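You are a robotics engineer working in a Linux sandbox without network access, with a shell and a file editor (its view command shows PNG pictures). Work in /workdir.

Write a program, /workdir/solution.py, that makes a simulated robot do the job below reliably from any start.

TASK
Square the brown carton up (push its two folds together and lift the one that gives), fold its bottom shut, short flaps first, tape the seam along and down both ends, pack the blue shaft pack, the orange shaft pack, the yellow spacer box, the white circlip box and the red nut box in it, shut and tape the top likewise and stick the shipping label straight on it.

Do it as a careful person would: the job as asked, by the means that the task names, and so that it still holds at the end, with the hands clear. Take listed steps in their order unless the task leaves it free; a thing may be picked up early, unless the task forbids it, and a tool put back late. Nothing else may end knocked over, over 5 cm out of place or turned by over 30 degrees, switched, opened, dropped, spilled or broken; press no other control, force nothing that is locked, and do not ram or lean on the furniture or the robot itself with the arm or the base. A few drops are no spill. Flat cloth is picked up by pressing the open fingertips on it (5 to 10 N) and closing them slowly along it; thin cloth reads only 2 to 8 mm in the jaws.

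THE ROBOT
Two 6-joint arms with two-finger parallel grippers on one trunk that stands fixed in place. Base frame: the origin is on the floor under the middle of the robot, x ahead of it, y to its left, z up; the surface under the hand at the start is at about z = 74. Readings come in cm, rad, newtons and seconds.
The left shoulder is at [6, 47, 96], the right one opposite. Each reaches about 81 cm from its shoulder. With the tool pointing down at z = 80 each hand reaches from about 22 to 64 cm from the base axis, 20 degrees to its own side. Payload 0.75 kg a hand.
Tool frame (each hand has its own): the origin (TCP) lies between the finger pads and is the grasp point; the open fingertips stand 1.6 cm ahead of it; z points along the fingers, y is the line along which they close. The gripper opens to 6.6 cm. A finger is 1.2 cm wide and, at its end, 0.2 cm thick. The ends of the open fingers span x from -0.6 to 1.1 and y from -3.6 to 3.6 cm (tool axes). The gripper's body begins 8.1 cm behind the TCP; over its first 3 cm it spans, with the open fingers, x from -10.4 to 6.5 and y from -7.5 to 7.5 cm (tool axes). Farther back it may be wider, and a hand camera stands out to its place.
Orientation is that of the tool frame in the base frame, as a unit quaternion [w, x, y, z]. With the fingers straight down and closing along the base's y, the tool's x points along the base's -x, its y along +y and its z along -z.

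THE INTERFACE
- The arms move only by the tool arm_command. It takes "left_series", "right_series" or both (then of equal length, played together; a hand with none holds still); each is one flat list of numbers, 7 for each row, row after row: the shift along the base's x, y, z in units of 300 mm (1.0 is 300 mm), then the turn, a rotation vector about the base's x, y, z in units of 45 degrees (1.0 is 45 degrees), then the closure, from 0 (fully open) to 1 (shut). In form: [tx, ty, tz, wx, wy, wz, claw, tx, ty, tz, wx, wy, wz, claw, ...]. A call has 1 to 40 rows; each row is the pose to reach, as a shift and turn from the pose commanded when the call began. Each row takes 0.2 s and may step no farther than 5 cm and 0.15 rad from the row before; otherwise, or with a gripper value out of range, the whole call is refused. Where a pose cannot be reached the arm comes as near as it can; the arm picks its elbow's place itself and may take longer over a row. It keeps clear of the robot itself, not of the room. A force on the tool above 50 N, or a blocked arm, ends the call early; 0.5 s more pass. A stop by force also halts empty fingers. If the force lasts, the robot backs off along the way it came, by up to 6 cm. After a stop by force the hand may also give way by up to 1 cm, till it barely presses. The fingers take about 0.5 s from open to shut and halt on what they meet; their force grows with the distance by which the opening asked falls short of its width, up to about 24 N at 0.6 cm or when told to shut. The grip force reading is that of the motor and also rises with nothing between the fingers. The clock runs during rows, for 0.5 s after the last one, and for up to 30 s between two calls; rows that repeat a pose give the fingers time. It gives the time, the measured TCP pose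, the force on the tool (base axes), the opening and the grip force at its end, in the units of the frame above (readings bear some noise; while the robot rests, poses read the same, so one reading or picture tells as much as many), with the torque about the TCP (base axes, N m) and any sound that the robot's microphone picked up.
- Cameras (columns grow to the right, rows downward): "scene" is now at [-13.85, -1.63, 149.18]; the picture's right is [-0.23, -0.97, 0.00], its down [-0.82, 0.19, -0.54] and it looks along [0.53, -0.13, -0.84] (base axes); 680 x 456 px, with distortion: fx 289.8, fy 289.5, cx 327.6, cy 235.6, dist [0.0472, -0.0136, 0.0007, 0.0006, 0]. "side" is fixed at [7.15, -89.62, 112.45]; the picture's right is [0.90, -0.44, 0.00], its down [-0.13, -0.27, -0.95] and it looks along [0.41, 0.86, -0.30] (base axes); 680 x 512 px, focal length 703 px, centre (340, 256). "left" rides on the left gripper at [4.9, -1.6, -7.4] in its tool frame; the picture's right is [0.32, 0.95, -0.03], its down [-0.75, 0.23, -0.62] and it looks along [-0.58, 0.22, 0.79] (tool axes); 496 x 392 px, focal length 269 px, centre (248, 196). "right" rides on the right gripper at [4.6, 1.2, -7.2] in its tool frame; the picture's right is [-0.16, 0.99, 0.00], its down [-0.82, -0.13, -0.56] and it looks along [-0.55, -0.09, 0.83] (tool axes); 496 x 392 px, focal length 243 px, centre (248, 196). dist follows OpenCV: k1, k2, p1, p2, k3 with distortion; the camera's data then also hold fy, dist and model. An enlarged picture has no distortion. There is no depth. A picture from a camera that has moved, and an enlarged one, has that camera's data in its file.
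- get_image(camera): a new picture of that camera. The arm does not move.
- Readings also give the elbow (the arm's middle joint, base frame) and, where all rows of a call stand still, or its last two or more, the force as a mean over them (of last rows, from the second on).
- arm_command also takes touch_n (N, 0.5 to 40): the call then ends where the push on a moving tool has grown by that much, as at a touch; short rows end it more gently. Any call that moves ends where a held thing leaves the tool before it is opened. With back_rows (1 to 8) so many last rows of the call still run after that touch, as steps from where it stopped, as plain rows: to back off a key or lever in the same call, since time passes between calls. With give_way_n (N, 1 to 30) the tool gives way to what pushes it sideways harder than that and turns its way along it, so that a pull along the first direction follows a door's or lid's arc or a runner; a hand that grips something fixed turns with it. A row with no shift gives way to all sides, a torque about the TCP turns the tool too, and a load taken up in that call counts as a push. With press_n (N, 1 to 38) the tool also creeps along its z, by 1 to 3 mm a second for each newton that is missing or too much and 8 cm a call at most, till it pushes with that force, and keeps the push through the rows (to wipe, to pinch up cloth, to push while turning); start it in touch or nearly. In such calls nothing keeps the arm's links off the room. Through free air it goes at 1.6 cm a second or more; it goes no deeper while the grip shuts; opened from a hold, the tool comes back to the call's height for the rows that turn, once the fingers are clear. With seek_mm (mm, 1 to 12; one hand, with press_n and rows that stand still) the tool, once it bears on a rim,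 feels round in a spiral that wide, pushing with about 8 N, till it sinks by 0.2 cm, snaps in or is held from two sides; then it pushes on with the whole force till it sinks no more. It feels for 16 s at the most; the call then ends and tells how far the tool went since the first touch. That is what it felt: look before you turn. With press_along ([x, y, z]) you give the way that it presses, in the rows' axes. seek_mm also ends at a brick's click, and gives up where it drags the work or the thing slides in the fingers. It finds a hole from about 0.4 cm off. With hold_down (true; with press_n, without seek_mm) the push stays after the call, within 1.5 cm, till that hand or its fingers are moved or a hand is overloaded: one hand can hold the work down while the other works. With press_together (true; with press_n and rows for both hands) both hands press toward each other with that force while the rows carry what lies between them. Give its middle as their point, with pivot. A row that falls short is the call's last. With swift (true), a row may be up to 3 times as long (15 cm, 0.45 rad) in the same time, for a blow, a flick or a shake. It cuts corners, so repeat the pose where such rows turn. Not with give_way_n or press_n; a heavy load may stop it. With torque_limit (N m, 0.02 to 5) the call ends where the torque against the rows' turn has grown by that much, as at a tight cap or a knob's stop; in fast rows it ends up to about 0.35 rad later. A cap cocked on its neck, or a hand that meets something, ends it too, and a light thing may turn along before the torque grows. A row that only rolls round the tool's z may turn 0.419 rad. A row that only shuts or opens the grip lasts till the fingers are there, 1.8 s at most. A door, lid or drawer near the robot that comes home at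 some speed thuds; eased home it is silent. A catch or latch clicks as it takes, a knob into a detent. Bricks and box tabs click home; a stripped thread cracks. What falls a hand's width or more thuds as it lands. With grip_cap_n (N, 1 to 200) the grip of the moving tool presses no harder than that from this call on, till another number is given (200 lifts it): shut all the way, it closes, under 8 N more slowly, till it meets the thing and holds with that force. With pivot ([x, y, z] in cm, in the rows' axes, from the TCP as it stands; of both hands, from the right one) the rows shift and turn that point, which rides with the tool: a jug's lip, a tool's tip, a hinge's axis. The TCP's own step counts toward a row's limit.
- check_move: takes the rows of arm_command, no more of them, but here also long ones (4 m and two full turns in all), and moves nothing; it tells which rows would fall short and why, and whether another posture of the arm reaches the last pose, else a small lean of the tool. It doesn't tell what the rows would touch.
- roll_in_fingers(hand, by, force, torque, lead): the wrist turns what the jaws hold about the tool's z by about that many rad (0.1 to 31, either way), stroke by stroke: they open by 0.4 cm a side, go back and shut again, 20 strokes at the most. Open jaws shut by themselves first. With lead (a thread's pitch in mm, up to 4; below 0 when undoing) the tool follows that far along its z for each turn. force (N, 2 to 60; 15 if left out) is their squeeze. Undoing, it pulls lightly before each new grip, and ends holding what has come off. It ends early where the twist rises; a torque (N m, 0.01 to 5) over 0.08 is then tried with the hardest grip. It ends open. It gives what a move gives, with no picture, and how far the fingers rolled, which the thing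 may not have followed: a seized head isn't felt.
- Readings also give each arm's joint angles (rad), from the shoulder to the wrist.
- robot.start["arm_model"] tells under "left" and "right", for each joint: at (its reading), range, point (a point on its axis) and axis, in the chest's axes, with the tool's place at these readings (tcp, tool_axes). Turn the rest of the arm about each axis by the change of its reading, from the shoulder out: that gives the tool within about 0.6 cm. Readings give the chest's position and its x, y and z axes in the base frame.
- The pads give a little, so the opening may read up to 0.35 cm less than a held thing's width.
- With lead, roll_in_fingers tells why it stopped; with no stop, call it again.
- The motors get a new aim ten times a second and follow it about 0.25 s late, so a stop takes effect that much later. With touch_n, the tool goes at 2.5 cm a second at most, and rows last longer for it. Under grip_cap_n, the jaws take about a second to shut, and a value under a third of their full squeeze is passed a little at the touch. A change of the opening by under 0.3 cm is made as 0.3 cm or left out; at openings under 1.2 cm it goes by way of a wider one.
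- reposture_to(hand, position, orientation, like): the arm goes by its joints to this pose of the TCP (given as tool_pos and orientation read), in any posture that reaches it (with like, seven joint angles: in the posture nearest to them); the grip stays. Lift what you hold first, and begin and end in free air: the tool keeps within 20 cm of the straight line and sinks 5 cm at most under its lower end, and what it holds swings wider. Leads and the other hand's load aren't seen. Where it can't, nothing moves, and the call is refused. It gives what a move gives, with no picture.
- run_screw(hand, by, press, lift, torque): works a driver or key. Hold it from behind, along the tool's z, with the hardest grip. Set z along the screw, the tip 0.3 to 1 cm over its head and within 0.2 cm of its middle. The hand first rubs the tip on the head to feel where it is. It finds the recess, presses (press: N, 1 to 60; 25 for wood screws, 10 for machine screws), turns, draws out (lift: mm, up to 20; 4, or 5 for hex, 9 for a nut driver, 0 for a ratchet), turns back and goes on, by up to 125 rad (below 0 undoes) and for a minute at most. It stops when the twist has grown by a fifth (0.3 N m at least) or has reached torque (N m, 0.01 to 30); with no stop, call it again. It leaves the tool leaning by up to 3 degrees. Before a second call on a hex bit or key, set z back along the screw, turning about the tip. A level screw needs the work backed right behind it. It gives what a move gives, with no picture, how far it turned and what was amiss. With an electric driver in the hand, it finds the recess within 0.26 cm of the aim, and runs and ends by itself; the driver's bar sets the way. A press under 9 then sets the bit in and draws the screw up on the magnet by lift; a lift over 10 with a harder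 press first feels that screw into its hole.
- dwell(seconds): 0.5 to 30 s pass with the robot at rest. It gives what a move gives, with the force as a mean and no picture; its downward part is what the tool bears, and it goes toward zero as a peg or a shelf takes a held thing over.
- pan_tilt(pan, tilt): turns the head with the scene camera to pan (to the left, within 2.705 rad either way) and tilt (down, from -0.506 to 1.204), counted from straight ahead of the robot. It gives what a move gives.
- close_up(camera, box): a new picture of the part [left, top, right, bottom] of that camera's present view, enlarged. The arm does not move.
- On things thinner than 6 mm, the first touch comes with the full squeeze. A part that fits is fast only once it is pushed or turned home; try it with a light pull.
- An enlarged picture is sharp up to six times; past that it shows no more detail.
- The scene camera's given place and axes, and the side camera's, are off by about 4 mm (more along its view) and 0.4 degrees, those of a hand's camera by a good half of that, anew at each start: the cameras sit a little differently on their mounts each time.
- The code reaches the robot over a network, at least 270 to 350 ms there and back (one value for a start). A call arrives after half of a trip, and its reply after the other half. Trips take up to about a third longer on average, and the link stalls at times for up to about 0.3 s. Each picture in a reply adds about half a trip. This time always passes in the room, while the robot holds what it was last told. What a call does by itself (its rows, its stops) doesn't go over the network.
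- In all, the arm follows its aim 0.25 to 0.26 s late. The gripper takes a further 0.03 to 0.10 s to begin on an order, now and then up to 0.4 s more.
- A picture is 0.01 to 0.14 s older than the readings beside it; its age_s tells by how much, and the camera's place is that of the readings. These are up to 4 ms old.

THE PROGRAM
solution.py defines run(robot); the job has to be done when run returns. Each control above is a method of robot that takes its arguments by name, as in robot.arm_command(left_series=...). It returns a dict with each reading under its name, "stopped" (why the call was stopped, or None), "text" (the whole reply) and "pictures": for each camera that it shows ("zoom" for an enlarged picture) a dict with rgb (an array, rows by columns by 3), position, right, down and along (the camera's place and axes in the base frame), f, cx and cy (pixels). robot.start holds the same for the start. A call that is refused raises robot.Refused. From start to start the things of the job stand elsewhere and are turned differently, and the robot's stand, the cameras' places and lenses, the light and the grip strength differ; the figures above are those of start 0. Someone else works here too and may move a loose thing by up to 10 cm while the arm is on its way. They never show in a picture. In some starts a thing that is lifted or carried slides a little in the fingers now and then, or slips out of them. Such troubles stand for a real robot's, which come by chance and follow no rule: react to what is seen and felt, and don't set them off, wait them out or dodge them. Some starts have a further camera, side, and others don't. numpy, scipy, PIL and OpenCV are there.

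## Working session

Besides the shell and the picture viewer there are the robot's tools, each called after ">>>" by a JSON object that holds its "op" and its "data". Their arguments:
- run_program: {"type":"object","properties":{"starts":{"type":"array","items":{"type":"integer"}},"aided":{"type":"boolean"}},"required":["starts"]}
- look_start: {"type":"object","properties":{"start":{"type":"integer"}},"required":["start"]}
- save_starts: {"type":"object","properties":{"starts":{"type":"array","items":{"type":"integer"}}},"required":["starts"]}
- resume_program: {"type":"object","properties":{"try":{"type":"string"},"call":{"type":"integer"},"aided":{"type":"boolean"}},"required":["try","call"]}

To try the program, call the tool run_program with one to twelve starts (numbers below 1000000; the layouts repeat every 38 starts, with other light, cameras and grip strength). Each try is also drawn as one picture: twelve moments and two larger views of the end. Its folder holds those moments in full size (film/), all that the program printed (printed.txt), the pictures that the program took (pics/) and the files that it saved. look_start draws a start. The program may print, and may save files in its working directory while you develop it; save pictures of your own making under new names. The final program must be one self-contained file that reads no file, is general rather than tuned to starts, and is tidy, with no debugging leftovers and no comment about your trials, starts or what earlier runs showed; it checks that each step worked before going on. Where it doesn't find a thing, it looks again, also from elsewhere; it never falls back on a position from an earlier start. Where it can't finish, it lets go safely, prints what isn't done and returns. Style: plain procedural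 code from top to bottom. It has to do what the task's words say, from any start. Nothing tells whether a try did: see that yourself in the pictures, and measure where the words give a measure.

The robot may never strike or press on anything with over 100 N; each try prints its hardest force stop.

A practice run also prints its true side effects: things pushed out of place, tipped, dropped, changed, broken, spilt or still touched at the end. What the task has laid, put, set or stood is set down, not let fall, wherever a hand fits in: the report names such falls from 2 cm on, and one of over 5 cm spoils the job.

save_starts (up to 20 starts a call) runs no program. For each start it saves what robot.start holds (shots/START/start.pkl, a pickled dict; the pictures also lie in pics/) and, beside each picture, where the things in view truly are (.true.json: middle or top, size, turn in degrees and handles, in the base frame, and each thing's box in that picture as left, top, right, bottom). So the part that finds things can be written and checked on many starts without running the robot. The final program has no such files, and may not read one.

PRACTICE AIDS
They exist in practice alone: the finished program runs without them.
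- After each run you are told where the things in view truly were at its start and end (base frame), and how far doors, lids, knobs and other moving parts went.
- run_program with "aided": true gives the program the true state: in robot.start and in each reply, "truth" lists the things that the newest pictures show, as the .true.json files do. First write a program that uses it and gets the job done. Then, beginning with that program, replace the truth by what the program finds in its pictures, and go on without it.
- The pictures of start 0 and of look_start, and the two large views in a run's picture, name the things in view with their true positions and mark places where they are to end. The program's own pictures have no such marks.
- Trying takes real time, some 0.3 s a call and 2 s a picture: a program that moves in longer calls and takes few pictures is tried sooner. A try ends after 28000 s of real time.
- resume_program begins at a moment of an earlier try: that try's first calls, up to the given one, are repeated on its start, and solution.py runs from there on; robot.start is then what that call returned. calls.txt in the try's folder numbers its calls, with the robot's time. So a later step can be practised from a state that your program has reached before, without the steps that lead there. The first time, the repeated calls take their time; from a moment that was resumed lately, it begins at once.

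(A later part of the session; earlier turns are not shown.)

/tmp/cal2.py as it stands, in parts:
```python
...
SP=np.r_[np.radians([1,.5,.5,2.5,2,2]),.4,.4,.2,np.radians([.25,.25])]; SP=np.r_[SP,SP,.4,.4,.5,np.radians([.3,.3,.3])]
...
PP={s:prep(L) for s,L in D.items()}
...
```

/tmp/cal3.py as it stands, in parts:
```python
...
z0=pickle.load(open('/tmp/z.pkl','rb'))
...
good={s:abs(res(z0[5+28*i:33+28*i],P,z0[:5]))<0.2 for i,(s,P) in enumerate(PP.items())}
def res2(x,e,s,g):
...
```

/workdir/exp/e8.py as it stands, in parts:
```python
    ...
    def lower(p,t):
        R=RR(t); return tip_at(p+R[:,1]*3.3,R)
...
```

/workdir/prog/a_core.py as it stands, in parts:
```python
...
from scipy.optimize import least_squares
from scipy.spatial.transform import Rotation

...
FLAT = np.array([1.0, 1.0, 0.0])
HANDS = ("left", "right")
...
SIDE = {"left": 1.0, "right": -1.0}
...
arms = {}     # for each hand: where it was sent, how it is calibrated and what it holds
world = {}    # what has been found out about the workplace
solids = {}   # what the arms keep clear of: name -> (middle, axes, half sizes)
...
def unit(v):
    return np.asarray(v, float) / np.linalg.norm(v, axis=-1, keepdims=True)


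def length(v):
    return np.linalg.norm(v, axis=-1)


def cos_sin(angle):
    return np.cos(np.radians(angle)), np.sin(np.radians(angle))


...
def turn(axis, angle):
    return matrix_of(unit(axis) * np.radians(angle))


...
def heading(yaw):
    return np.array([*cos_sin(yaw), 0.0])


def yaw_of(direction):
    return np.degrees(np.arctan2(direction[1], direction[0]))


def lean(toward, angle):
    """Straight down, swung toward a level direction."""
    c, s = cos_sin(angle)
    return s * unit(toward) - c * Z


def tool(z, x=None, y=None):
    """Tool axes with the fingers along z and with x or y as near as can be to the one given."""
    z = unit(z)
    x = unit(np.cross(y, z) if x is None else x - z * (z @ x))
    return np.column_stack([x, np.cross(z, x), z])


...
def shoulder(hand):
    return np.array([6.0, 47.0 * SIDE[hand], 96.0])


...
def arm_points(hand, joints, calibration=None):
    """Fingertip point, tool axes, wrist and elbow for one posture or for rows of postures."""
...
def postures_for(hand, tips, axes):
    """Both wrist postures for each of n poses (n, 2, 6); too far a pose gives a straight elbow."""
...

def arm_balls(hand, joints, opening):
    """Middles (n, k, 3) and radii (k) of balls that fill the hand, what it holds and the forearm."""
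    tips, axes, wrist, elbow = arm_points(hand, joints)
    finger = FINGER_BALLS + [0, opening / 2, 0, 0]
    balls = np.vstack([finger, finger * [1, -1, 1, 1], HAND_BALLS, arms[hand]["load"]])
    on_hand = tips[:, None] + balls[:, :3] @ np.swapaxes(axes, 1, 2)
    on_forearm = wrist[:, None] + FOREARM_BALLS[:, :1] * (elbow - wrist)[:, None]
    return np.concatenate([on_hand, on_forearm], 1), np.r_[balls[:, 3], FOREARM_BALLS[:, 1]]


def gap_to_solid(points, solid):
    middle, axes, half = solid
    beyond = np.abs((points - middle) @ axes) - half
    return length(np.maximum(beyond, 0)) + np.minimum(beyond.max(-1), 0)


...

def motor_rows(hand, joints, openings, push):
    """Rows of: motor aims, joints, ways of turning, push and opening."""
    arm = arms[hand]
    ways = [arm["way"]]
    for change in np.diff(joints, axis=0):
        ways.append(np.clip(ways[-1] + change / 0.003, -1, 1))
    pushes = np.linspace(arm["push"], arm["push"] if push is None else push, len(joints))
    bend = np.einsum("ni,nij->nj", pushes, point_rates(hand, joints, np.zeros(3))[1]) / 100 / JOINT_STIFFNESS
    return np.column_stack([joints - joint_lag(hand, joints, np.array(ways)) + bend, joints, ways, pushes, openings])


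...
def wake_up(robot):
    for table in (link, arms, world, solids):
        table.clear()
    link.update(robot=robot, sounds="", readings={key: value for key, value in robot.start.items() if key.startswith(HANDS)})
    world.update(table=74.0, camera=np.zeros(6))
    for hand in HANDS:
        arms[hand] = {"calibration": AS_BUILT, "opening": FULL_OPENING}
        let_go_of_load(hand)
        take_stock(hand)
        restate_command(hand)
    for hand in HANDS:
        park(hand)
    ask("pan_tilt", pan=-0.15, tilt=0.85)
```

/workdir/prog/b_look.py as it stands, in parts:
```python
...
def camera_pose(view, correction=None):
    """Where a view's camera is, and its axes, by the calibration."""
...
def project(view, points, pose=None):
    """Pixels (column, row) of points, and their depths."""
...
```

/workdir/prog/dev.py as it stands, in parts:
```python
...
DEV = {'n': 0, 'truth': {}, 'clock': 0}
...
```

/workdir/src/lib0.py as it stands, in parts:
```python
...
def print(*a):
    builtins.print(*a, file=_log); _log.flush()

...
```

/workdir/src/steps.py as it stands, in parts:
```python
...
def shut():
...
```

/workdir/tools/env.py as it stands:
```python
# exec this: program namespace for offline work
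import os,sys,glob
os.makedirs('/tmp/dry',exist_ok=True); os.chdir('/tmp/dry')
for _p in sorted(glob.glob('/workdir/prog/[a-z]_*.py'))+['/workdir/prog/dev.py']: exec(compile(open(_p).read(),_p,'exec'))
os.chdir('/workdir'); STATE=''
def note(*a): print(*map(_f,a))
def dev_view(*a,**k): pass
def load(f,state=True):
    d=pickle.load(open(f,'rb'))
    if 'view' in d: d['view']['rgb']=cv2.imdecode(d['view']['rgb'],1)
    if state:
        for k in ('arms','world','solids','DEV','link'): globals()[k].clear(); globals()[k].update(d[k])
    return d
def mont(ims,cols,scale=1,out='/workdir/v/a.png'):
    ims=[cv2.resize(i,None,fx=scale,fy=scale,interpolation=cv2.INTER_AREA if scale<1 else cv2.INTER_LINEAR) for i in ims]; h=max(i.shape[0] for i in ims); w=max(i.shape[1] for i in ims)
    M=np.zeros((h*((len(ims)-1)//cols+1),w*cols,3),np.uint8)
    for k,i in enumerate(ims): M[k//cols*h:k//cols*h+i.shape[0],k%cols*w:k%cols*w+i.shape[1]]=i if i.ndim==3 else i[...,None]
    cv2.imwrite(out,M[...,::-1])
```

View /workdir/v/a.png

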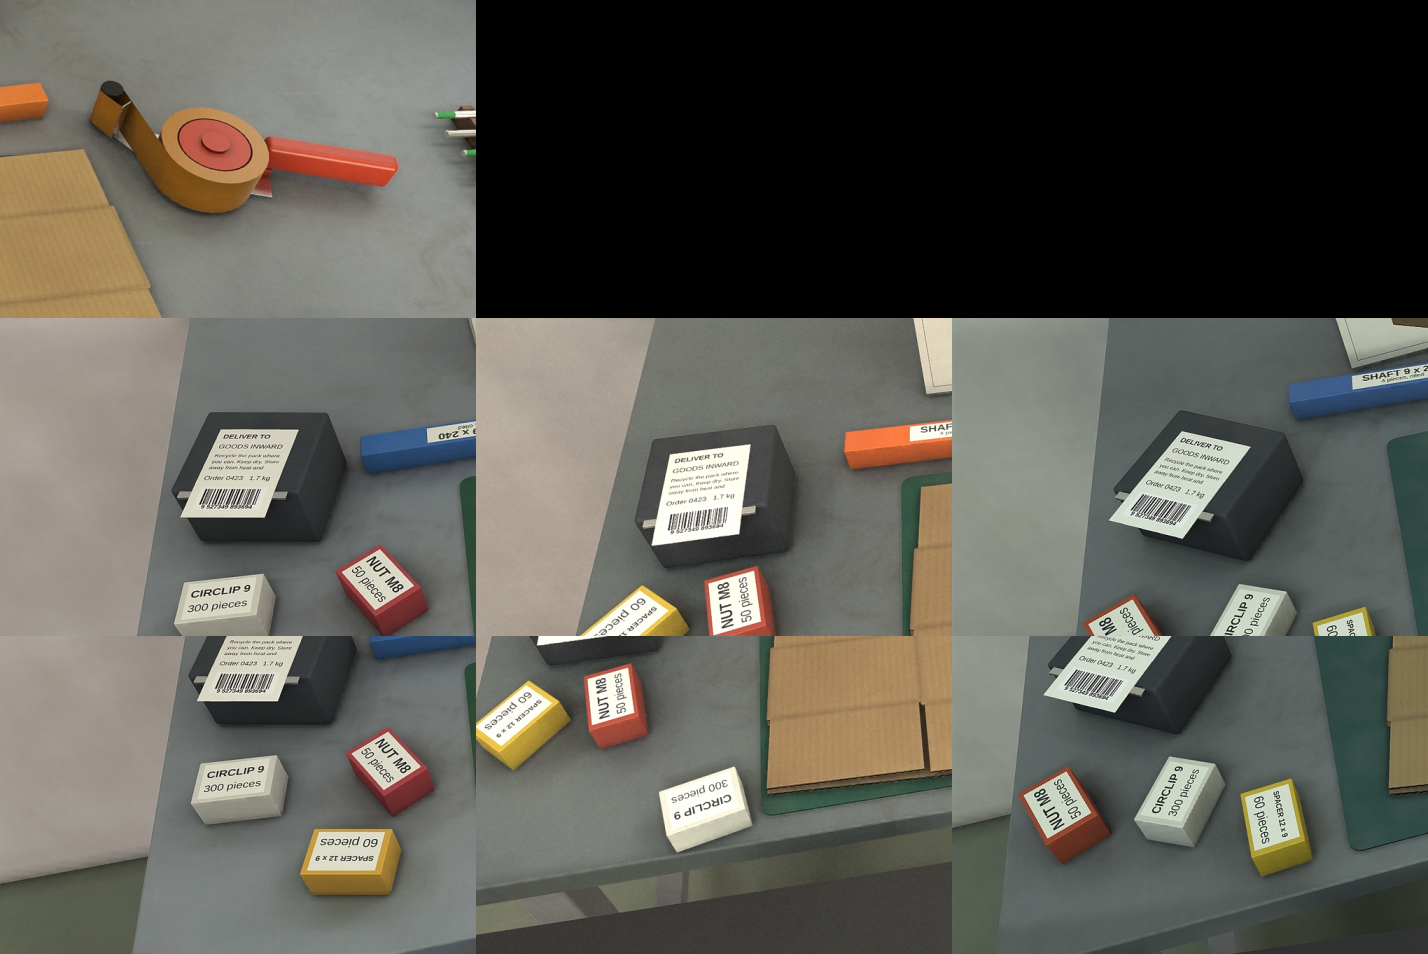

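```bash
cd /workdir && python3 - <<'E'
import re
s=open('prog/a_core.py').read()
s=s.replace('''def arm_balls(hand, joints, opening):
    """Middles (n, k, 3) and radii (k) of balls that fill the hand, what it holds and the forearm."""''','''def arm_balls(hand, joints, opening, loaded=True):
    """Middles (n, k, 3) and radii (k) of balls that fill the hand, what it holds and the forearm."""''')
s=s.replace('HAND_BALLS, arms[hand]["load"]])','HAND_BALLS] + [arms[hand]["load"]] * loaded)')
s=s.replace('''def lean(toward, angle):''','''def level_axes(yaw):
    return turn(Z, yaw)


def corners_of(middle, axes, half):
    return middle + (np.array(list(itertools.product((-1, 1), repeat=3))) * half) @ axes.T


def lean(toward, angle):''')
open('prog/a_core.py','w').write(s)
E
cat > prog/c_outline.py <<'E'
# ------------------------------------------------------------------ outlines in pictures

# Hue range and the ranges of saturation to try, both of log(red / green) and log(green / blue).
COLOURS = {"brown": (25, 80, [(0.17, 1.2), (0.2, 0.68)]), "blue": (-170, -100, [(0.25, 2), (0.38, 2)]),
           "orange": (22, 60, [(0.45, 2), (0.62, 2)]), "yellow": (62, 100, [(0.4, 2), (0.62, 2)]),
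           "red": (-25, 27, [(0.3, 2), (0.45, 2)])}


def colour_logs(view, blur=0.8):
    """Logarithms of the colours, with the camera's colour cast taken out."""
    logs = np.log(cv2.GaussianBlur(view["rgb"].astype(np.float32), (0, 0), blur) + 8)
    if view["camera"] not in world["casts"]:
        pale = logs[(np.ptp(logs, axis=2) < 0.3) & (logs.max(2) < 5.5)]
        pale = pale[pale.mean(1) > np.percentile(pale.mean(1), 95) - 0.8]
        world["casts"][view["camera"]] = np.median(pale - pale.mean(1, keepdims=True), 0)
    return logs - world["casts"][view["camera"]]


def colour_masks(view, colour):
    """Several masks, from generous to strict, of what has this colour."""
    logs = colour_logs(view)
    warm, yellow = logs[..., 0] - logs[..., 1], logs[..., 1] - logs[..., 2]
    hue, saturation, light = np.degrees(np.arctan2(yellow, warm)), np.hypot(warm, yellow), logs.mean(2)
    if colour == "white":
        brightest = np.percentile(light, 99.7)
        masks = [(saturation < 0.25) & (light > brightest - less) for less in (0.62, 0.5, 0.4, 0.31, 0.23, 0.16, 0.1)]
    else:
        low, high, ranges = COLOURS[colour]
        masks = [(hue > low) & (hue < high) & (saturation > least) & (saturation < most) for least, most in ranges]
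    return [cv2.medianBlur(mask.astype(np.uint8), 3) for mask in masks]


def pixels_per_cm(view, point):
    return view["focal"][0] / project(view, np.asarray(point))[1]


def point_at(view, pixel, height):
    """Where the line of sight through a pixel of an undistorted picture comes to this height."""
    place, axes = camera_pose(view)
    ray = axes @ np.append((pixel - view["centre"]) / view["focal"], 1)
    return place + ray * (height - place[2]) / min(ray[2], -1e-3)


def silhouette(view, parts):
    """Mask of a shape that is given as a list of convex parts, each by its corners."""
    mask = np.zeros(view["rgb"].shape[:2], np.uint8)
    for part in parts:
        cv2.fillConvexPoly(mask, cv2.convexHull(np.int32(16 * project(view, part)[0].clip(-9999, 9999))), 1, shift=4)
    return mask


def hidden_part(view, screens=()):
    """Mask of the picture's rim and of what the arms and the given convex parts may cover."""
    hidden = cv2.dilate(silhouette(view, screens), np.ones((9, 9), np.uint8))
    cv2.rectangle(hidden, (0, 0), hidden.shape[::-1], 1, 6)
    for hand in HANDS:
        middles, radii = arm_balls(hand, view["joints"][hand][None], view["openings"][hand], loaded=False)
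        upper_arm = np.linspace(shoulder(hand), arm_points(hand, view["joints"][hand])[3], 6)
        pixels, depths = project(view, np.vstack([middles[0], upper_arm]))
        for pixel, depth, radius in zip(pixels, depths, 1.15 * np.r_[radii, [5] * 6] + 0.4):
            if depth > 1.3 * radius:
                cv2.circle(hidden, np.int32(pixel).tolist(), int(radius * view["focal"][0] / depth), 1, -1)
    return hidden > 0


def outline_gaps(view, pose, parts, pixels):
    """How many pixels outside a shape's outline each of the pixels lies."""
    gaps = []
    for part in parts:
        corners = project(view, part, pose)[0]
        corners = corners[cv2.convexHull(corners.astype(np.float32), returnPoints=False)[:, 0]]
        normals = unit((np.roll(corners, -1, 0) - corners) @ [[0, -1], [1, 0]] + 1e-12)
        gaps.append((pixels @ normals.T - (corners * normals).sum(1)).max(1))
    return np.min(gaps, 0)


def edge_pixels(mask, hidden):
    """The visible pixels on a mask's outer edges, and their outward directions."""
    contours = cv2.findContours(mask, cv2.RETR_EXTERNAL, cv2.CHAIN_APPROX_NONE)[0]
    contours = [contour for contour in contours if len(contour) > 20]
    filled = cv2.GaussianBlur(cv2.drawContours(np.zeros(mask.shape, np.float32), contours, -1, 1, -1), (0, 0), 1.5)
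    pixels = np.vstack([np.zeros((0, 2), int)] + [contour[:, 0] for contour in contours])
    columns, rows = pixels[~hidden[pixels[:, 1], pixels[:, 0]]].T
    outward = unit(1e-9 - np.stack(np.gradient(filled)[::-1], -1)[rows, columns])
    return np.column_stack([columns, rows]) + outward / 2, outward


def fit_outline(view, edges, hidden, shape, guesses, spread):
    """Fits shape(numbers) to edges, from the best of the guesses on, which hold to about spread.

    Gives the numbers, the share of the shape's visible outline that the edges confirm, and that share of its whole outline.
    """
    pose, middle = camera_pose(view), np.vstack(shape(guesses[0])).mean(0)
    scale = pixels_per_cm(view, middle)
    pixels, outward = (part[::max(1, int(0.2 * scale))] for part in edges)

    def matching(numbers, reach):
        gaps, beyond = outline_gaps(view, pose, shape(numbers), np.vstack([pixels, pixels + outward])).reshape(2, -1)
        return pixels[(np.abs(gaps) < reach * scale + 1) & (beyond - gaps > 0.8)]

    def misfit(steps, near, reach):
        gaps = outline_gaps(view, pose, shape(guess + steps * spread), near) / (0.3 * reach * scale)
        return np.r_[np.sign(gaps) * np.sqrt(np.log1p(gaps ** 2)), steps]

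    guess = np.array(max(guesses, key=lambda numbers: len(matching(numbers, 1.5))), float)
    steps = np.zeros(len(guess))
    for reach in (3.0, 1.0, 0.4):
        steps = least_squares(misfit, steps, args=(matching(guess + steps * spread, reach), reach), max_nfev=12, ftol=1e-3).x
    numbers = guess + steps * spread
    own = silhouette(view, shape(numbers))
    whole, visible = (edge_pixels(own, part)[0] for part in (np.zeros_like(hidden), hidden))
    confirmed = (cKDTree(edges[0]).query(visible)[0] < 0.17 * scale + 1).sum()
    return numbers, confirmed / (len(visible) + 1), confirmed / (len(whole) + 1)
E
cat > prog/d_things.py <<'E'
# ------------------------------------------------------------------ finding the things

PACKS = ("blue shaft pack", "orange shaft pack")
BOXES = ("yellow spacer box", "white circlip box", "red nut box")
CARTON, GUN, LABEL = "brown carton", "red tape gun", "white shipping label"
HALF_SIZES = {**dict.fromkeys(PACKS, (12.3, 1.5, 1.4)), **dict.fromkeys(BOXES, (3.72, 2.5, 1.87)),
              CARTON: (21.5, 13.1, 0.8), GUN: (15.35, 6.25, 2.9), LABEL: (5.7, 3.8, 0.01)}
FEEDER_HEIGHT = 7.5
HALF_LENGTH, HALF_WIDTH, BOARD, FLAP = 13.5, 8.0, 0.4, 8.0   # the carton's inside, its board and its flaps
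HINGE_HEIGHTS = (5.1, 4.7, 5.1, 4.7)                         # above the walls' middle: near, right, far and left flap


def carton_parts(middle, axes, upper, lower, corner_angle=90.0):
    """Walls and flaps as convex parts; upper and lower give the flaps' angles, with 0 open and 90 shut."""
    slant = HALF_WIDTH * heading(corner_angle)
    folds = [-HALF_LENGTH * X - slant, HALF_LENGTH * X - slant, HALF_LENGTH * X + slant, -HALF_LENGTH * X + slant]
    parts = []
    for k, hinge in enumerate(HINGE_HEIGHTS):
        centre, along = (folds[k] + folds[k - 3]) / 2, (folds[k - 3] - folds[k]) / 2
        out = unit(np.cross(along, Z))
        parts.append([centre + i * along + j * out + z * Z for i in (-1, 1) for j in (0, BOARD) for z in (-hinge, hinge)])
        for up, angle in ((Z, upper[k]), (-Z, lower[k])):
            c, s = cos_sin(angle)
            parts.append([centre + BOARD / 2 * out + hinge * up + i * (along - 0.3 * unit(along)) + j * (c * out + s * up) + r * (c * up - s * out)
                          for i in (-1, 1) for j in (-BOARD / 2, BOARD / 2) for r in (-0.2, FLAP)])
    return list(middle + np.array(parts) @ axes.T)


def gun_parts(middle, axes):
    """The tape gun's red parts: its handle and the hub of its roll. Its x points to its head."""
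    rim = np.array([heading(angle) for angle in range(0, 360, 20)])
    handle = [[x, -1.8 + i * y, j * z] for x in (-14.7, -1.6) for y, z in ((1.5, 0.8), (1.0, 1.3)) for i in (-1, 1) for j in (-1, 1)]
    return [middle + np.array(part) @ axes.T for part in (handle, [3.95, 1.05, 2.5] + 3.75 * rim)]


def as_solid(name, numbers):
    """Middle, axes and half sizes of a thing on the table, from its x, y, yaw, scale and extra height."""
    x, y, yaw, scale, lift = numbers
    half = scale * np.array(HALF_SIZES[name])
    return np.array([x, y, world["table"] + lift + (FEEDER_HEIGHT if name == LABEL else half[2])]), level_axes(yaw), half


def looks_of(name, solid):
    """The shapes that a thing's colour may take. Of a white box, any side may be as dark as the table."""
    middle, axes, _ = solid
    corners = corners_of(*solid)
    if name == CARTON:
        return [[np.vstack(carton_parts(middle + 0.15 * Z, axes @ turn(X, 90), [0] * 4, [0] * 4, 2.0))]]
    if name == GUN:
        return [gun_parts(middle, axes)]
    if name == "white circlip box":
        return [[corners[[1, 3, 5, 7] + feet]] for feet in ([0, 2, 4, 6], [], [0, 2], [0, 4])]
    return [[corners]]


def sightings(view, name, near, within, screens=()):
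    """Fits of a thing to the patches of its colour that lie within reach of a point: (merit, agreement, numbers), best first."""
    hidden, found = hidden_part(view, screens), []
    spread = np.array([3, 3, 30, 0.03 if name in BOXES else 1e-4, 1.0 if name == CARTON else 1e-4])
    anchor = looks_of(name, as_solid(name, [0, 0, 0, 1, 0]))[0][0].mean(0)
    for mask in colour_masks(view, name.split()[0]):
        edges = edge_pixels(mask, hidden)
        for contour in cv2.findContours(mask, cv2.RETR_EXTERNAL, cv2.CHAIN_APPROX_SIMPLE)[0]:
            if cv2.contourArea(contour) < 100:
                continue
            spot = point_at(view, np.array(cv2.minAreaRect(contour)[0]), anchor[2])
            area = cv2.contourArea(contour) / pixels_per_cm(view, spot) ** 2
            taken = any(gap_to_solid(spot, solids[other]) < 0 for other in PACKS + BOXES + ("feeder",) if other != name and other in solids)
            if length((spot - near)[:2]) > within or not 7 < area < 12 * np.prod(HALF_SIZES[name][:2]) or (taken and name != LABEL):
                continue
            guesses = [[*(spot - level_axes(yaw) @ anchor)[:2], yaw, 1, 0] for yaw in range(-180, 180, 12)]
            if name in solids:
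                guesses.append([*solids[name][0][:2], yaw_of(solids[name][1][:, 0]), 1, 0])
            for k in range(len(looks_of(name, as_solid(name, guesses[0])))):
                numbers, agreement, seen = fit_outline(view, edges, hidden, lambda n: looks_of(name, as_solid(name, n))[k], guesses, spread)
                found.append((agreement ** 2 * seen * area ** 0.15, agreement, seen, numbers, k))
    return sorted(found, key=lambda fit: -fit[0])
E
sed -i 's/^from scipy.spatial.transform import Rotation/from scipy.spatial import cKDTree\nfrom scipy.spatial.transform import Rotation/; s/world.update(table=74.0, camera=np.zeros(6))/world.update(table=74.0, camera=np.zeros(6), casts={})/' prog/a_core.py
cat >> tools/env.py <<'E'
def draw(view,parts,col=(0,255,0),im=None):
    im=view['rgb'].copy() if im is None else im
    cv2.drawContours(im,cv2.findContours(silhouette(view,parts),cv2.RETR_LIST,cv2.CHAIN_APPROX_NONE)[0],-1,col,1); return im
E
cat > /tmp/a.py <<'E'
exec(open('/workdir/tools/env.py').read())
CAM={20:[0.11,-0.1,0.4,-0.18,-0.14,-0.23],3:[-0.51,-0.16,0.14,0.14,-0.01,0.09],21:[-0.06,0.03,-0.3,-0.46,-0.44,-0.19],4:[0.51,0.21,0.32,0.27,-0.15,-0.21],27:[0.61,0.35,0.34,-0.25,0.14,0.15],15:[0,0.48,0.25,-0.6,0.21,0.16]}
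ims=[]; OBS={}
for s in CAM:
    V={f.split('_')[-1][:-4]:load(f)['view'] for f in sorted(glob.glob(f'runs/061_start{s}/view_*.pkl'))[:7]}; T=DEV['truth']; solids.clear(); world['casts']={}
    world['camera']=np.r_[CAM[s][:3],np.radians(CAM[s][3:])]; world['table']=np.mean([T[n]['foot_top_z'][0] for n in PACKS+BOXES]); colour_logs(V['browncarton']); OBS[s]=(world['table'],[])
    for n,t in ((CARTON,'browncarton'),(PACKS[0],'blue'),(PACKS[1],'orange'),(LABEL,'shippinglabel'),(BOXES[0],'circlipbox'),(BOXES[2],'circlipbox'),(BOXES[1],'circlipbox'),(GUN,'tapegun')):
        if t not in V: continue
        tr=T[n if n!=LABEL else 'shipping label']; c=np.array(tr['centre'])+(8*heading(tr['yaw']) if n==CARTON else 0); t0=time.time()
        r=sightings(V[t],n,c,14)
        if not r: print(s,n,'none'); continue
        m,ag,se,nu,k=r[0]; so=as_solid(n,nu); solids[n]=so
        print(s,n[:10],'ag %.2f seen %.2f'%(ag,se),k,'err',nu[:2]-c[:2],'yaw %.1f'%((nu[2]-tr['yaw']+45)%90-45),'sz %.2f'%(2*so[2][0]-tr['size'][0] if n in BOXES else nu[4]),'t %.1f'%(time.time()-t0))
        if ag>0.7 and se>0.6: OBS[s][1].append((n,so[0],c,V[t]['place']))
        if s in(27,) or n==BOXES[1]: ims.append(draw(V[t],looks_of(n,so)[k]))
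mont(ims[:12],3,0.7)
E
python3 /tmp/a.py
```

```text
20 brown cart ag 0.98 seen 0.98 0 err [0.01 0.46] yaw 0.5 sz -0.52 t 0.3
20 blue shaft ag 1.00 seen 1.00 0 err [-0.3   0.68] yaw 0.4 sz -0.00 t 0.0
20 orange sha ag 1.00 seen 1.00 0 err [-0.62  0.54] yaw 0.8 sz -0.00 t 0.0
20 white ship ag 1.00 seen 1.00 0 err [-0.86  0.37] yaw 0.5 sz -0.00 t 0.1
20 yellow spa ag 1.00 seen 0.90 0 err [-0.82  0.25] yaw 0.5 sz -0.11 t 0.0
20 red nut bo ag 1.00 seen 1.00 0 err [-0.79  0.27] yaw 0.1 sz -0.05 t 0.0
20 white circ ag 1.00 seen 1.00 3 err [-0.55  0.3 ] yaw 0.6 sz -0.06 t 0.6
3 brown cart ag 0.99 seen 0.99 0 err [0.05 0.4 ] yaw 0.6 sz 0.02 t 0.3
3 blue shaft ag 1.00 seen 1.00 0 err [0.13 0.35] yaw 0.5 sz -0.00 t 0.0
3 orange sha ag 0.97 seen 0.97 0 err [0.12 0.36] yaw 0.1 sz -0.00 t 0.0
3 white ship ag 1.00 seen 1.00 0 err [0.04 0.51] yaw 0.3 sz 0.00 t 0.1
3 yellow spa ag 1.00 seen 1.00 0 err [-0.04  0.26] yaw 0.7 sz -0.10 t 0.0
3 red nut box none
3 white circ ag 0.99 seen 0.99 0 err [0.14 0.55] yaw 0.8 sz -0.23 t 0.6
21 brown cart ag 0.99 seen 0.99 0 err [ 0.22 -0.01] yaw 0.3 sz -0.14 t 0.3
21 blue shaft ag 1.00 seen 1.00 0 err [ 0.11 -0.08] yaw 0.1 sz -0.00 t 0.0
21 orange sha ag 1.00 seen 1.00 0 err [ 0.15 -0.05] yaw -0.3 sz -0.00 t 0.1
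21 white ship ag 1.00 seen 1.00 0 err [0.18 0.02] yaw -0.0 sz 0.00 t 0.1
21 yellow spa ag 1.00 seen 1.00 0 err [0.12 0.06] yaw -0.4 sz 0.08 t 0.0
21 red nut bo ag 1.00 seen 1.00 0 err [0.11 0.09] yaw 0.3 sz 0.10 t 0.0
21 white circ ag 1.00 seen 1.00 1 err [0.05 0.04] yaw -0.0 sz 0.08 t 0.6
4 brown cart ag 0.96 seen 0.96 0 err [ 0.33 -0.45] yaw -0.3 sz -0.29 t 0.3
4 blue shaft ag 1.00 seen 1.00 0 err [ 0.06 -0.48] yaw 0.1 sz -0.00 t 0.0
4 orange sha ag 1.00 seen 1.00 0 err [ 0.15 -0.51] yaw 0.3 sz -0.00 t 0.0
4 white ship ag 1.00 seen 1.00 0 err [ 0.24 -0.53] yaw -0.3 sz 0.00 t 0.1
4 yellow spa ag 0.95 seen 0.95 0 err [ 0.49 -0.43] yaw -0.6 sz -0.26 t 0.0
4 red nut box none
4 white circ ag 1.00 seen 1.00 0 err [ 0.46 -0.51] yaw -0.1 sz -0.07 t 0.6
27 brown cart ag 0.99 seen 0.99 0 err [1.01 0.1 ] yaw 0.2 sz -0.08 t 0.3
27 blue shaft ag 1.00 seen 1.00 0 err [0.99 0.2 ] yaw 0.4 sz -0.00 t 0.0
27 orange sha ag 1.00 seen 1.00 0 err [1.15 0.11] yaw -0.1 sz -0.00 t 0.1
27 white ship ag 1.00 seen 1.00 0 err [0.92 0.24] yaw 0.1 sz 0.00 t 0.1
27 yellow spa ag 1.00 seen 1.00 0 err [0.86 0.14] yaw -0.0 sz -0.06 t 0.0
27 red nut bo ag 0.98 seen 0.80 0 err [0.78 0.16] yaw 1.1 sz 0.01 t 0.0
27 white circ ag 1.00 seen 1.00 1 err [0.59 0.05] yaw 1.0 sz 0.04 t 0.6
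27 red tape g ag 0.91 seen 0.91 0 err [ 1.23 -0.39] yaw 0.2 sz 0.00 t 0.1
15 brown cart ag 0.87 seen 0.87 0 err [ 0.27 -0.44] yaw 1.9 sz 0.18 t 0.3
15 blue shaft ag 1.00 seen 1.00 0 err [ 0.39 -0.56] yaw -0.1 sz -0.00 t 0.0
15 orange sha ag 1.00 seen 1.00 0 err [ 0.5 -0.6] yaw 0.5 sz 0.00 t 0.0
15 white ship ag 1.00 seen 1.00 0 err [ 0.31 -0.43] yaw -0.2 sz 0.00 t 0.1
15 yellow spa ag 1.00 seen 1.00 0 err [ 0.32 -0.41] yaw -0.1 sz -0.02 t 0.0
15 red nut bo ag 1.00 seen 1.00 0 err [ 0.29 -0.41] yaw 0.1 sz 0.02 t 0.0
15 white circ ag 1.00 seen 1.00 0 err [ 0.41 -0.35] yaw 0.1 sz -0.22 t 0.8
```

View /workdir/v/a.png

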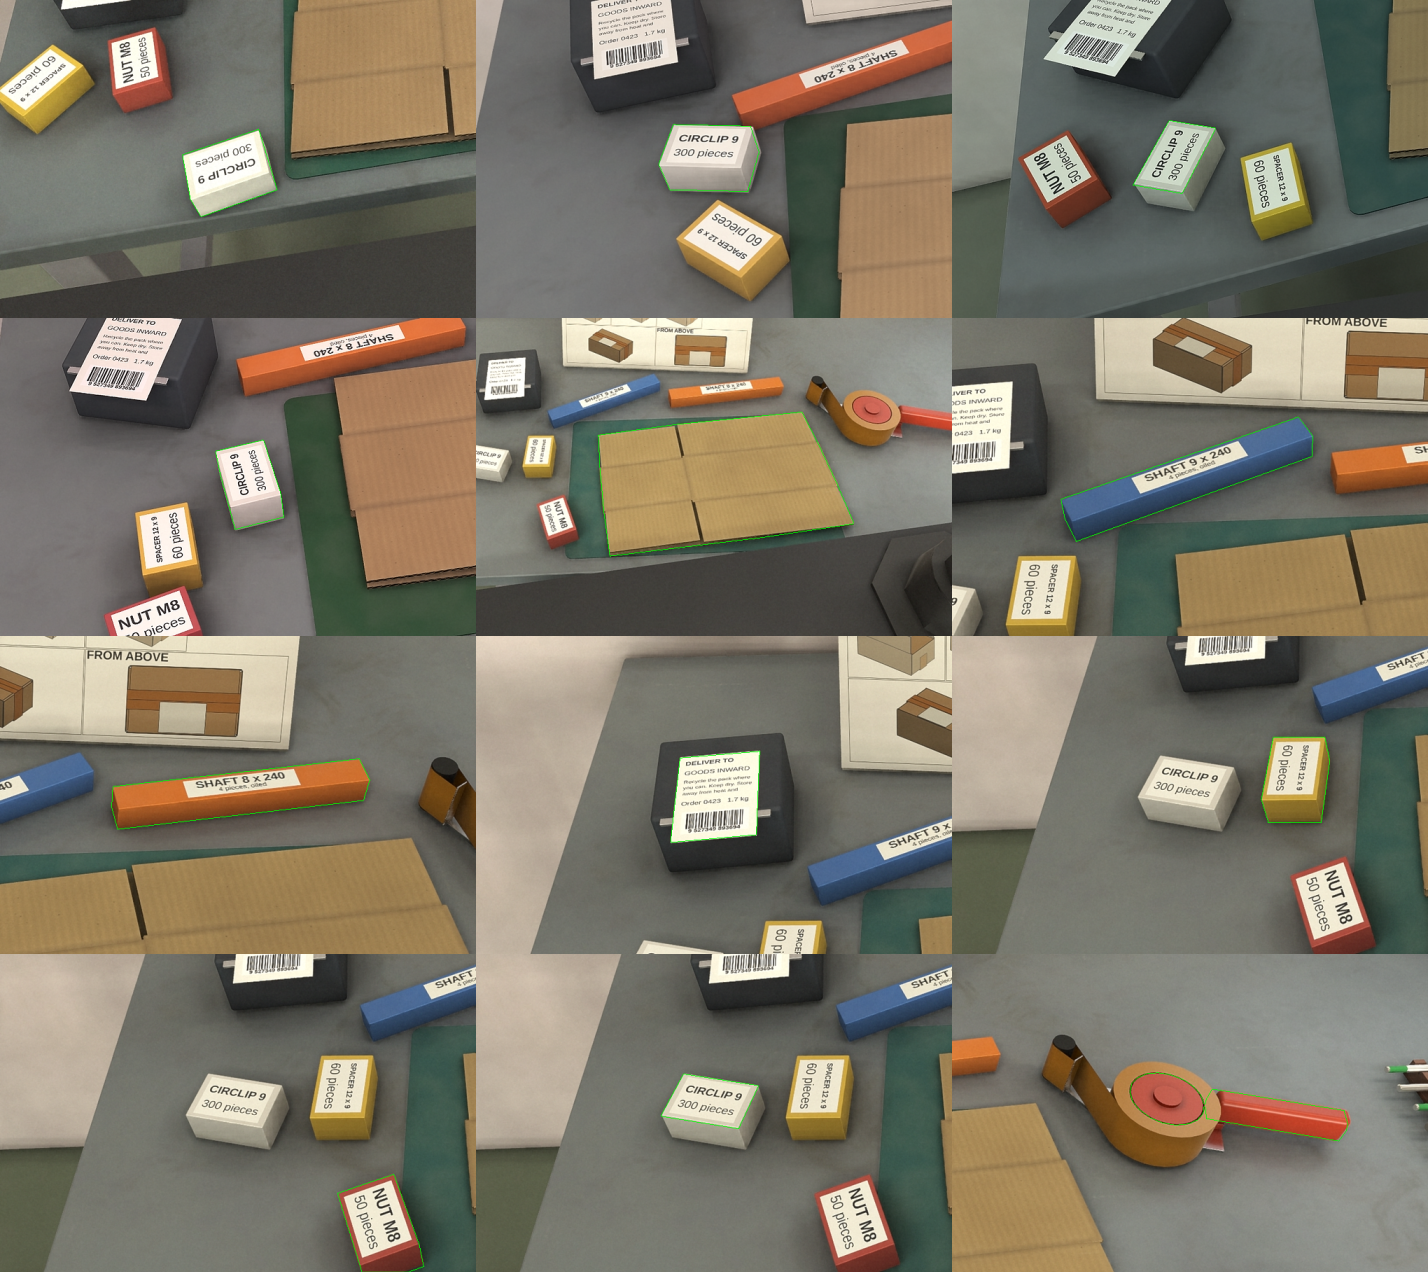

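```bash
cd /workdir && cat >> /tmp/a.py <<'E'
O={}
for s,(tz,L) in OBS.items():
    v=load(glob.glob(f'runs/061_start{s}/view_*browncarton.pkl')[0],False)['view']; v['rgb']=None; pose=camera_pose(v,np.r_[CAM[s][:3],np.radians(CAM[s][3:])])
    L2=[l for l in L if l[0] not in (CARTON,GUN)]; c=[l for l in L if l[0]==CARTON][0]
    O[s]=(tz,v,project(v,np.array([l[1] for l in L2]),pose)[0],np.array([l[2] for l in L2]),(c[1]-pose[0])@pose[1])
pickle.dump(O,open('/tmp/obs.pkl','wb'))
E
python3 /tmp/a.py >/dev/null; sed -i '/^def trial/,$d' /tmp/cal3.py; cat > /tmp/cal4.py <<'E'
exec(open('/tmp/cal3.py').read()); O=pickle.load(open('/tmp/obs.pkl','rb'))
def anchor(x,s):
    tz,v,px,c,_=O[s]; p,d=project(v,c,camera_pose(v,(x*SP)[22:])); return ((p-px)*d[:,None]/v['focal']).ravel()/0.05
def trial(name,idx,base=None,show=False,anch=1):
    base=np.ones(28) if base is None else base
    idx=[i for i in idx]+[i+20 for i in idx if i<20]; out=[]; es=[]; ev=[]; sol={}
    for i,s in enumerate(PP):
        def ee(y): e=np.zeros(41); e[:6]=e[20:26]=[.19,.25,.42,.6,.5,0]; e[idx]+=y[28:]; return e
        def f(y): return np.r_[res2(y[:28]*base,ee(y),s,z0[:5])/0.045,y,anch*anchor(y[:28]*base,s)]
        r=least_squares(f,np.r_[z0[5+28*i:33+28*i],np.zeros(len(idx))],loss='soft_l1',f_scale=2); out.append(np.sqrt(np.mean(r.fun[:good[s].sum()]**2))*0.45); es.append(r.x[28:])
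        ev.append(r.cost+0.5*np.linalg.slogdet(r.jac.T@r.jac)[1]); sol[s]=(r.x[:28]*base*SP,ee(r.x))
        if show:
            y=r.x[:28]*base*SP; print(s,np.degrees(y[:3]),y[6:9],np.degrees(y[9:11]),'|',np.degrees(y[11:14]),y[17:20],np.degrees(y[20:22]),'cam',y[22:25],np.degrees(y[25:]))
    print(name,np.round(out,2),'mm; -logev',np.round(ev),np.sum(ev).round()); 
    if idx and show: print('   mean',np.mean(es,0),'sd',np.std(es,0))
    return sol
j=np.ones(28); j[6:11]=0; j[17:22]=0
b=np.ones(28); b[9:11]=0; b[20:22]=0
if len(sys.argv)>1:
  trial('base',[],None,True); trial('joints',[],j); trial('no tilt',[],b,True)
  for nm,B in (('j',j),('shift',b),('all',None)):
    trial(nm+' flex',[6,7],B); trial(nm+' lengths',[8,9],B); trial(nm+' scale',range(13,19),B); trial(nm+' focal',[40],B); trial(nm+' len+flex+tool',[6,7,8,9,10,11,12],B,nm=='all')
E
python3 /tmp/cal4.py 1
```

```text
20 [ 1.31 -0.2   0.06] [ 0.19 -0.44 -0.03] [0.44 0.06] | [ 0.21 -0.31  0.25] [-0.03  0.08  0.05] [-0.11  0.09] cam [ 0.01 -0.39  0.34] [ 0.   -0.41 -0.65]
3 [-0.68  0.02 -0.01] [0.8  0.11 0.03] [-0.24  0.22] | [-0.53  0.27 -0.11] [ 0.02 -0.02 -0.09] [ 0.26 -0.32] cam [-0.18  0.07  0.18] [-0.06  0.17 -0.17]
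21 [ 0.2  -0.03  0.42] [-0.32 -0.12  0.08] [-0.06 -0.14] | [-0.62 -0.4  -0.2 ] [ 0.42 -0.07 -0.11] [-0.14  0.36] cam [ 0.03 -0.11 -0.32] [-0.41 -0.37 -0.1 ]
4 [0.06 0.12 0.18] [-1.02  0.02 -0.  ] [-0.01 -0.18] | [ 1.11  0.04 -0.21] [-0.22  0.35 -0.02] [-0.11  0.12] cam [0.05 0.43 0.31] [ 0.28 -0.25  0.01]
27 [ 0.24 -0.05 -0.31] [-0.75 -0.22 -0.06] [0.08 0.03] | [-0.78  0.21 -0.5 ] [-1.13 -0.24 -0.02] [0.25 0.03] cam [0.11 0.18 0.42] [-0.1   0.36 -0.02]
15 [ 0.03  0.1  -0.23] [-0.31  0.09 -0.22] [ 0.26 -0.13] | [-0.88 -0.45 -0.11] [ 0.04 -0.14 -0.09] [0.05 0.44] cam [-0.03  0.33  0.16] [-0.29  0.31  0.36]
base [0.41 0.44 0.49 0.49 0.51 0.48] mm; -logev [139. 149. 161. 152. 162. 158.] 921.0
joints [0.65 0.57 0.57 0.62 0.67 0.63] mm; -logev [253. 241. 209. 274. 251. 216.] 1443.0
20 [1.33 0.17 0.05] [ 0.3  -0.36 -0.  ] [-0.  0.] | [0.2  0.04 0.28] [0.07 0.17 0.32] [ 0. -0.] cam [ 0.29 -0.14  0.6 ] [-0.15 -0.2  -0.67]
3 [-0.75  0.02 -0.  ] [ 0.69 -0.01  0.03] [0. 0.] | [-0.51 -0.32 -0.13] [-0.03 -0.14 -0.34] [-0.  0.] cam [-0.38 -0.23 -0.  ] [ 0.11  0.03 -0.12]
21 [ 0.25 -0.22  0.41] [-0.31 -0.06  0.03] [ 0. -0.] | [-0.65 -0.09 -0.15] [ 0.41 -0.01 -0.14] [-0. -0.] cam [-0.02 -0.02 -0.38] [-0.45 -0.42 -0.13]
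4 [0.06 0.02 0.17] [-1.01  0.02  0.04] [0. 0.] | [ 1.12  0.25 -0.16] [-0.17  0.36  0.04] [ 0. -0.] cam [0.14 0.45 0.38] [ 0.27 -0.18  0.01]
27 [ 0.29 -0.1  -0.3 ] [-0.73 -0.14 -0.21] [-0.  0.] | [-0.87  0.08 -0.48] [-1.18 -0.14 -0.03] [-0. -0.] cam [0.02 0.4  0.31] [-0.22  0.28 -0.08]
15 [ 0.21 -0.03 -0.25] [-0.18  0.36 -0.49] [-0.  0.] | [-1.05 -0.02 -0.11] [-0.03  0.13  0.05] [ 0. -0.] cam [-0.06  0.89  0.08] [-0.57  0.26  0.22]
no tilt [0.44 0.47 0.5  0.49 0.51 0.5 ] mm; -logev [145. 154. 162. 151. 162. 165.] 938.0
j flex [0.61 0.59 0.58 0.63 0.65 0.59] mm; -logev [216. 241. 210. 266. 238. 207.] 1378.0
j lengths [0.61 0.58 0.58 0.61 0.67 0.61] mm; -logev [221. 237. 212. 263. 249. 213.] 1395.0
j scale [0.49 0.5  0.53 0.59 0.59 0.52] mm; -logev [171. 185. 184. 224. 229. 178.] 1170.0
j focal [0.7  0.55 0.55 0.63 0.65 0.62] mm; -logev [238. 211. 194. 265. 251. 208.] 1368.0
j len+flex+tool [0.52 0.54 0.58 0.63 0.6  0.53] mm; -logev [196. 228. 221. 250. 237. 199.] 1330.0
shift flex [0.43 0.45 0.49 0.48 0.5  0.48] mm; -logev [147. 153. 161. 152. 161. 161.] 935.0
shift lengths [0.42 0.45 0.5  0.47 0.51 0.49] mm; -logev [147. 155. 166. 150. 167. 168.] 953.0
shift scale [0.41 0.43 0.47 0.46 0.48 0.46] mm; -logev [151. 157. 165. 153. 163. 164.] 953.0
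shift focal [0.43 0.47 0.5  0.48 0.5  0.5 ] mm; -logev [144. 153. 163. 150. 161. 165.] 936.0
shift len+flex+tool [0.41 0.44 0.48 0.45 0.48 0.46] mm; -logev [157. 164. 174. 158. 172. 172.] 997.0
all flex [0.4  0.43 0.48 0.48 0.49 0.46] mm; -logev [141. 149. 162. 153. 161. 157.] 925.0
all lengths [0.39 0.43 0.49 0.47 0.51 0.47] mm; -logev [141. 151. 166. 152. 167. 162.] 939.0
all scale [0.38 0.41 0.47 0.46 0.48 0.45] mm; -logev [145. 154. 166. 155. 165. 163.] 948.0
all focal [0.41 0.44 0.49 0.48 0.5  0.47] mm; -logev [140. 149. 162. 151. 161. 157.] 920.0
20 [ 1.3  -0.02  0.09] [ 0.18 -0.48 -0.02] [0.44 0.06] | [ 0.2  -0.43  0.27] [-0.03  0.1   0.1 ] [-0.05  0.04] cam [-0.01 -0.37  0.31] [ 0.   -0.42 -0.65]
3 [-0.65  0.08  0.05] [0.8  0.09 0.05] [-0.25  0.15] | [-0.49  0.21  0.02] [ 0.   -0.06 -0.1 ] [ 0.21 -0.21] cam [-0.2   0.08  0.15] [-0.06  0.15 -0.17]
21 [0.25 0.08 0.31] [-0.35 -0.13  0.13] [-0.04 -0.12] | [-0.63 -0.49 -0.19] [ 0.38  0.09 -0.08] [-0.13  0.27] cam [ 0.01 -0.11 -0.38] [-0.41 -0.4  -0.11]
4 [0.11 0.38 0.14] [-1.03  0.06  0.  ] [-0.05 -0.1 ] | [ 1.13  0.02 -0.18] [-0.21  0.33  0.01] [0.   0.02] cam [0.04 0.47 0.27] [ 0.27 -0.26 -0.  ]
27 [ 0.18 -0.34 -0.16] [-0.73 -0.28 -0.03] [ 0.05 -0.04] | [-0.8  -0.09 -0.18] [-1.08 -0.22 -0.08] [0.23 0.02] cam [0.19 0.18 0.54] [-0.11  0.44 -0.01]
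15 [ 0.07  0.13 -0.33] [-0.36  0.08 -0.17] [ 0.25 -0.07] | [-0.93 -0.88  0.08] [ 0.04 -0.04 -0.14] [-0.05  0.41] cam [-0.04  0.32  0.16] [-0.29  0.31  0.36]
all len+flex+tool [0.38 0.42 0.47 0.45 0.48 0.44] mm; -logev [152. 161. 175. 160. 172. 168.] 988.0
   mean [-0.23 -0.25 -0.21 -0.23  0.03  0.04 -0.07  0.52 -0.25 -0.26  0.16  0.   -0.05 -0.1 ] sd [0.69 0.31 0.12 0.4  0.04 0.25 0.09 0.47 0.46 0.27 0.41 0.1  0.09 0.23]
```

```bash
cd /workdir && cat > /tmp/cal5.py <<'E'
exec(open('/tmp/cal4.py').read())
SP[[8,19]]=0.12; SP[[6,17]]=0.5
A=trial('anch',[]); U=trial('free',[],anch=0)
for s in PP:
    tz,v,px,c,cart=O[s]; xa,xu=A[s][0],U[s][0]; pa,pu=camera_pose(v,xa[22:]),camera_pose(v,xu[22:]); out=[]
    ca=pa[0]+pa[1]@cart; cu=pu[0]+pu[1]@cart
    for k,h in enumerate(HANDS):
        arms[h]['calibration']=xa[11*k:11*k+11]; P=np.array([[35,0,tz],[55,25*SIDE[h],tz],[33,35*SIDE[h],tz]]); R=np.array([tool(lean((p-shoulder(h))*FLAT,25),x=-Z) for p in P]); q=postures_for(h,P,R)[:,0]
        tu=arm_points(h,q,xu[11*k:11*k+11])[0]; out.append(tu[:,2]-(cu[2]-0.8+0.15))
        for f in sorted(glob.glob(f'runs/061_start{s}/view_*touch{h}.pkl')):
            d=load(f,False); out.append(np.r_[arm_points(h,d['view']['joints'][h],xa[11*k:11*k+11])[0][2]-tz,d['link']['readings'][h+'_wrist_force'][2]])
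    print(s,'carton z - table %.2f'%(ca[2]-tz),*out)
E
python3 /tmp/cal5.py
```

```text
anch [0.41 0.44 0.49 0.49 0.51 0.48] mm; -logev [139. 148. 161. 151. 161. 159.] 919.0
free [0.41 0.44 0.49 0.49 0.51 0.48] mm; -logev [128. 136. 151. 142. 146. 147.] 850.0Traceback (most recent call last):
  File "/tmp/cal5.py", line 8, in <module>
    arms[h]['calibration']=xa[11*k:11*k+11]; P=np.array([[35,0,tz],[55,25*SIDE[h],tz],[33,35*SIDE[h],tz]]); R=np.array([tool(lean((p-shoulder(h))*FLAT,25),x=-Z) for p in P]); q=postures_for(h,P,R)[:,0]
    ~~~~^^^
KeyError: 'left'
```

```bash
cd /workdir && sed -i "s/^A=trial/arms.update(left={},right={}); A=trial/" /tmp/cal5.py && python3 /tmp/cal5.py
```

```text
anch [0.41 0.44 0.49 0.49 0.51 0.48] mm; -logev [139. 148. 161. 151. 161. 159.] 919.0
free [0.41 0.44 0.49 0.49 0.51 0.48] mm; -logev [128. 136. 151. 142. 146. 147.] 850.0
20 carton z - table 0.46 [0.2  0.18 0.19] [ 1.52 31.9 ] [ 1.43 25.7 ] [0.2  0.19 0.21] [ 1.51 42.  ] [ 1.62 29.1 ]
3 carton z - table 0.73 [-0.08 -0.1  -0.1 ] [ 1.51 22.6 ] [ 1.4 18.2] [-0.09 -0.08 -0.07] [ 1.43 40.4 ] [ 1.52 25.9 ]
21 carton z - table 0.56 [0.09 0.08 0.1 ] [ 1.47 26.4 ] [ 1.52 21.7 ] [0.1  0.08 0.1 ] [ 1.37 36.9 ] [ 1.4 25.5]
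4 carton z - table 0.60 [0.05 0.04 0.05] [ 1.33 20.7 ] [0.05 0.05 0.06] [ 1.4 38.4]
27 carton z - table 0.57 [0.09 0.15 0.06] [ 1.54 22.3 ] [ 1.55 20.  ] [0.09 0.17 0.07]
15 carton z - table 0.77 [-0.16 -0.05 -0.16] [ 1.38 24.8 ] [ 1.43 22.1 ] [-0.17 -0.09 -0.21] [ 1.43 33.  ] [ 2.95 34.  ]
```

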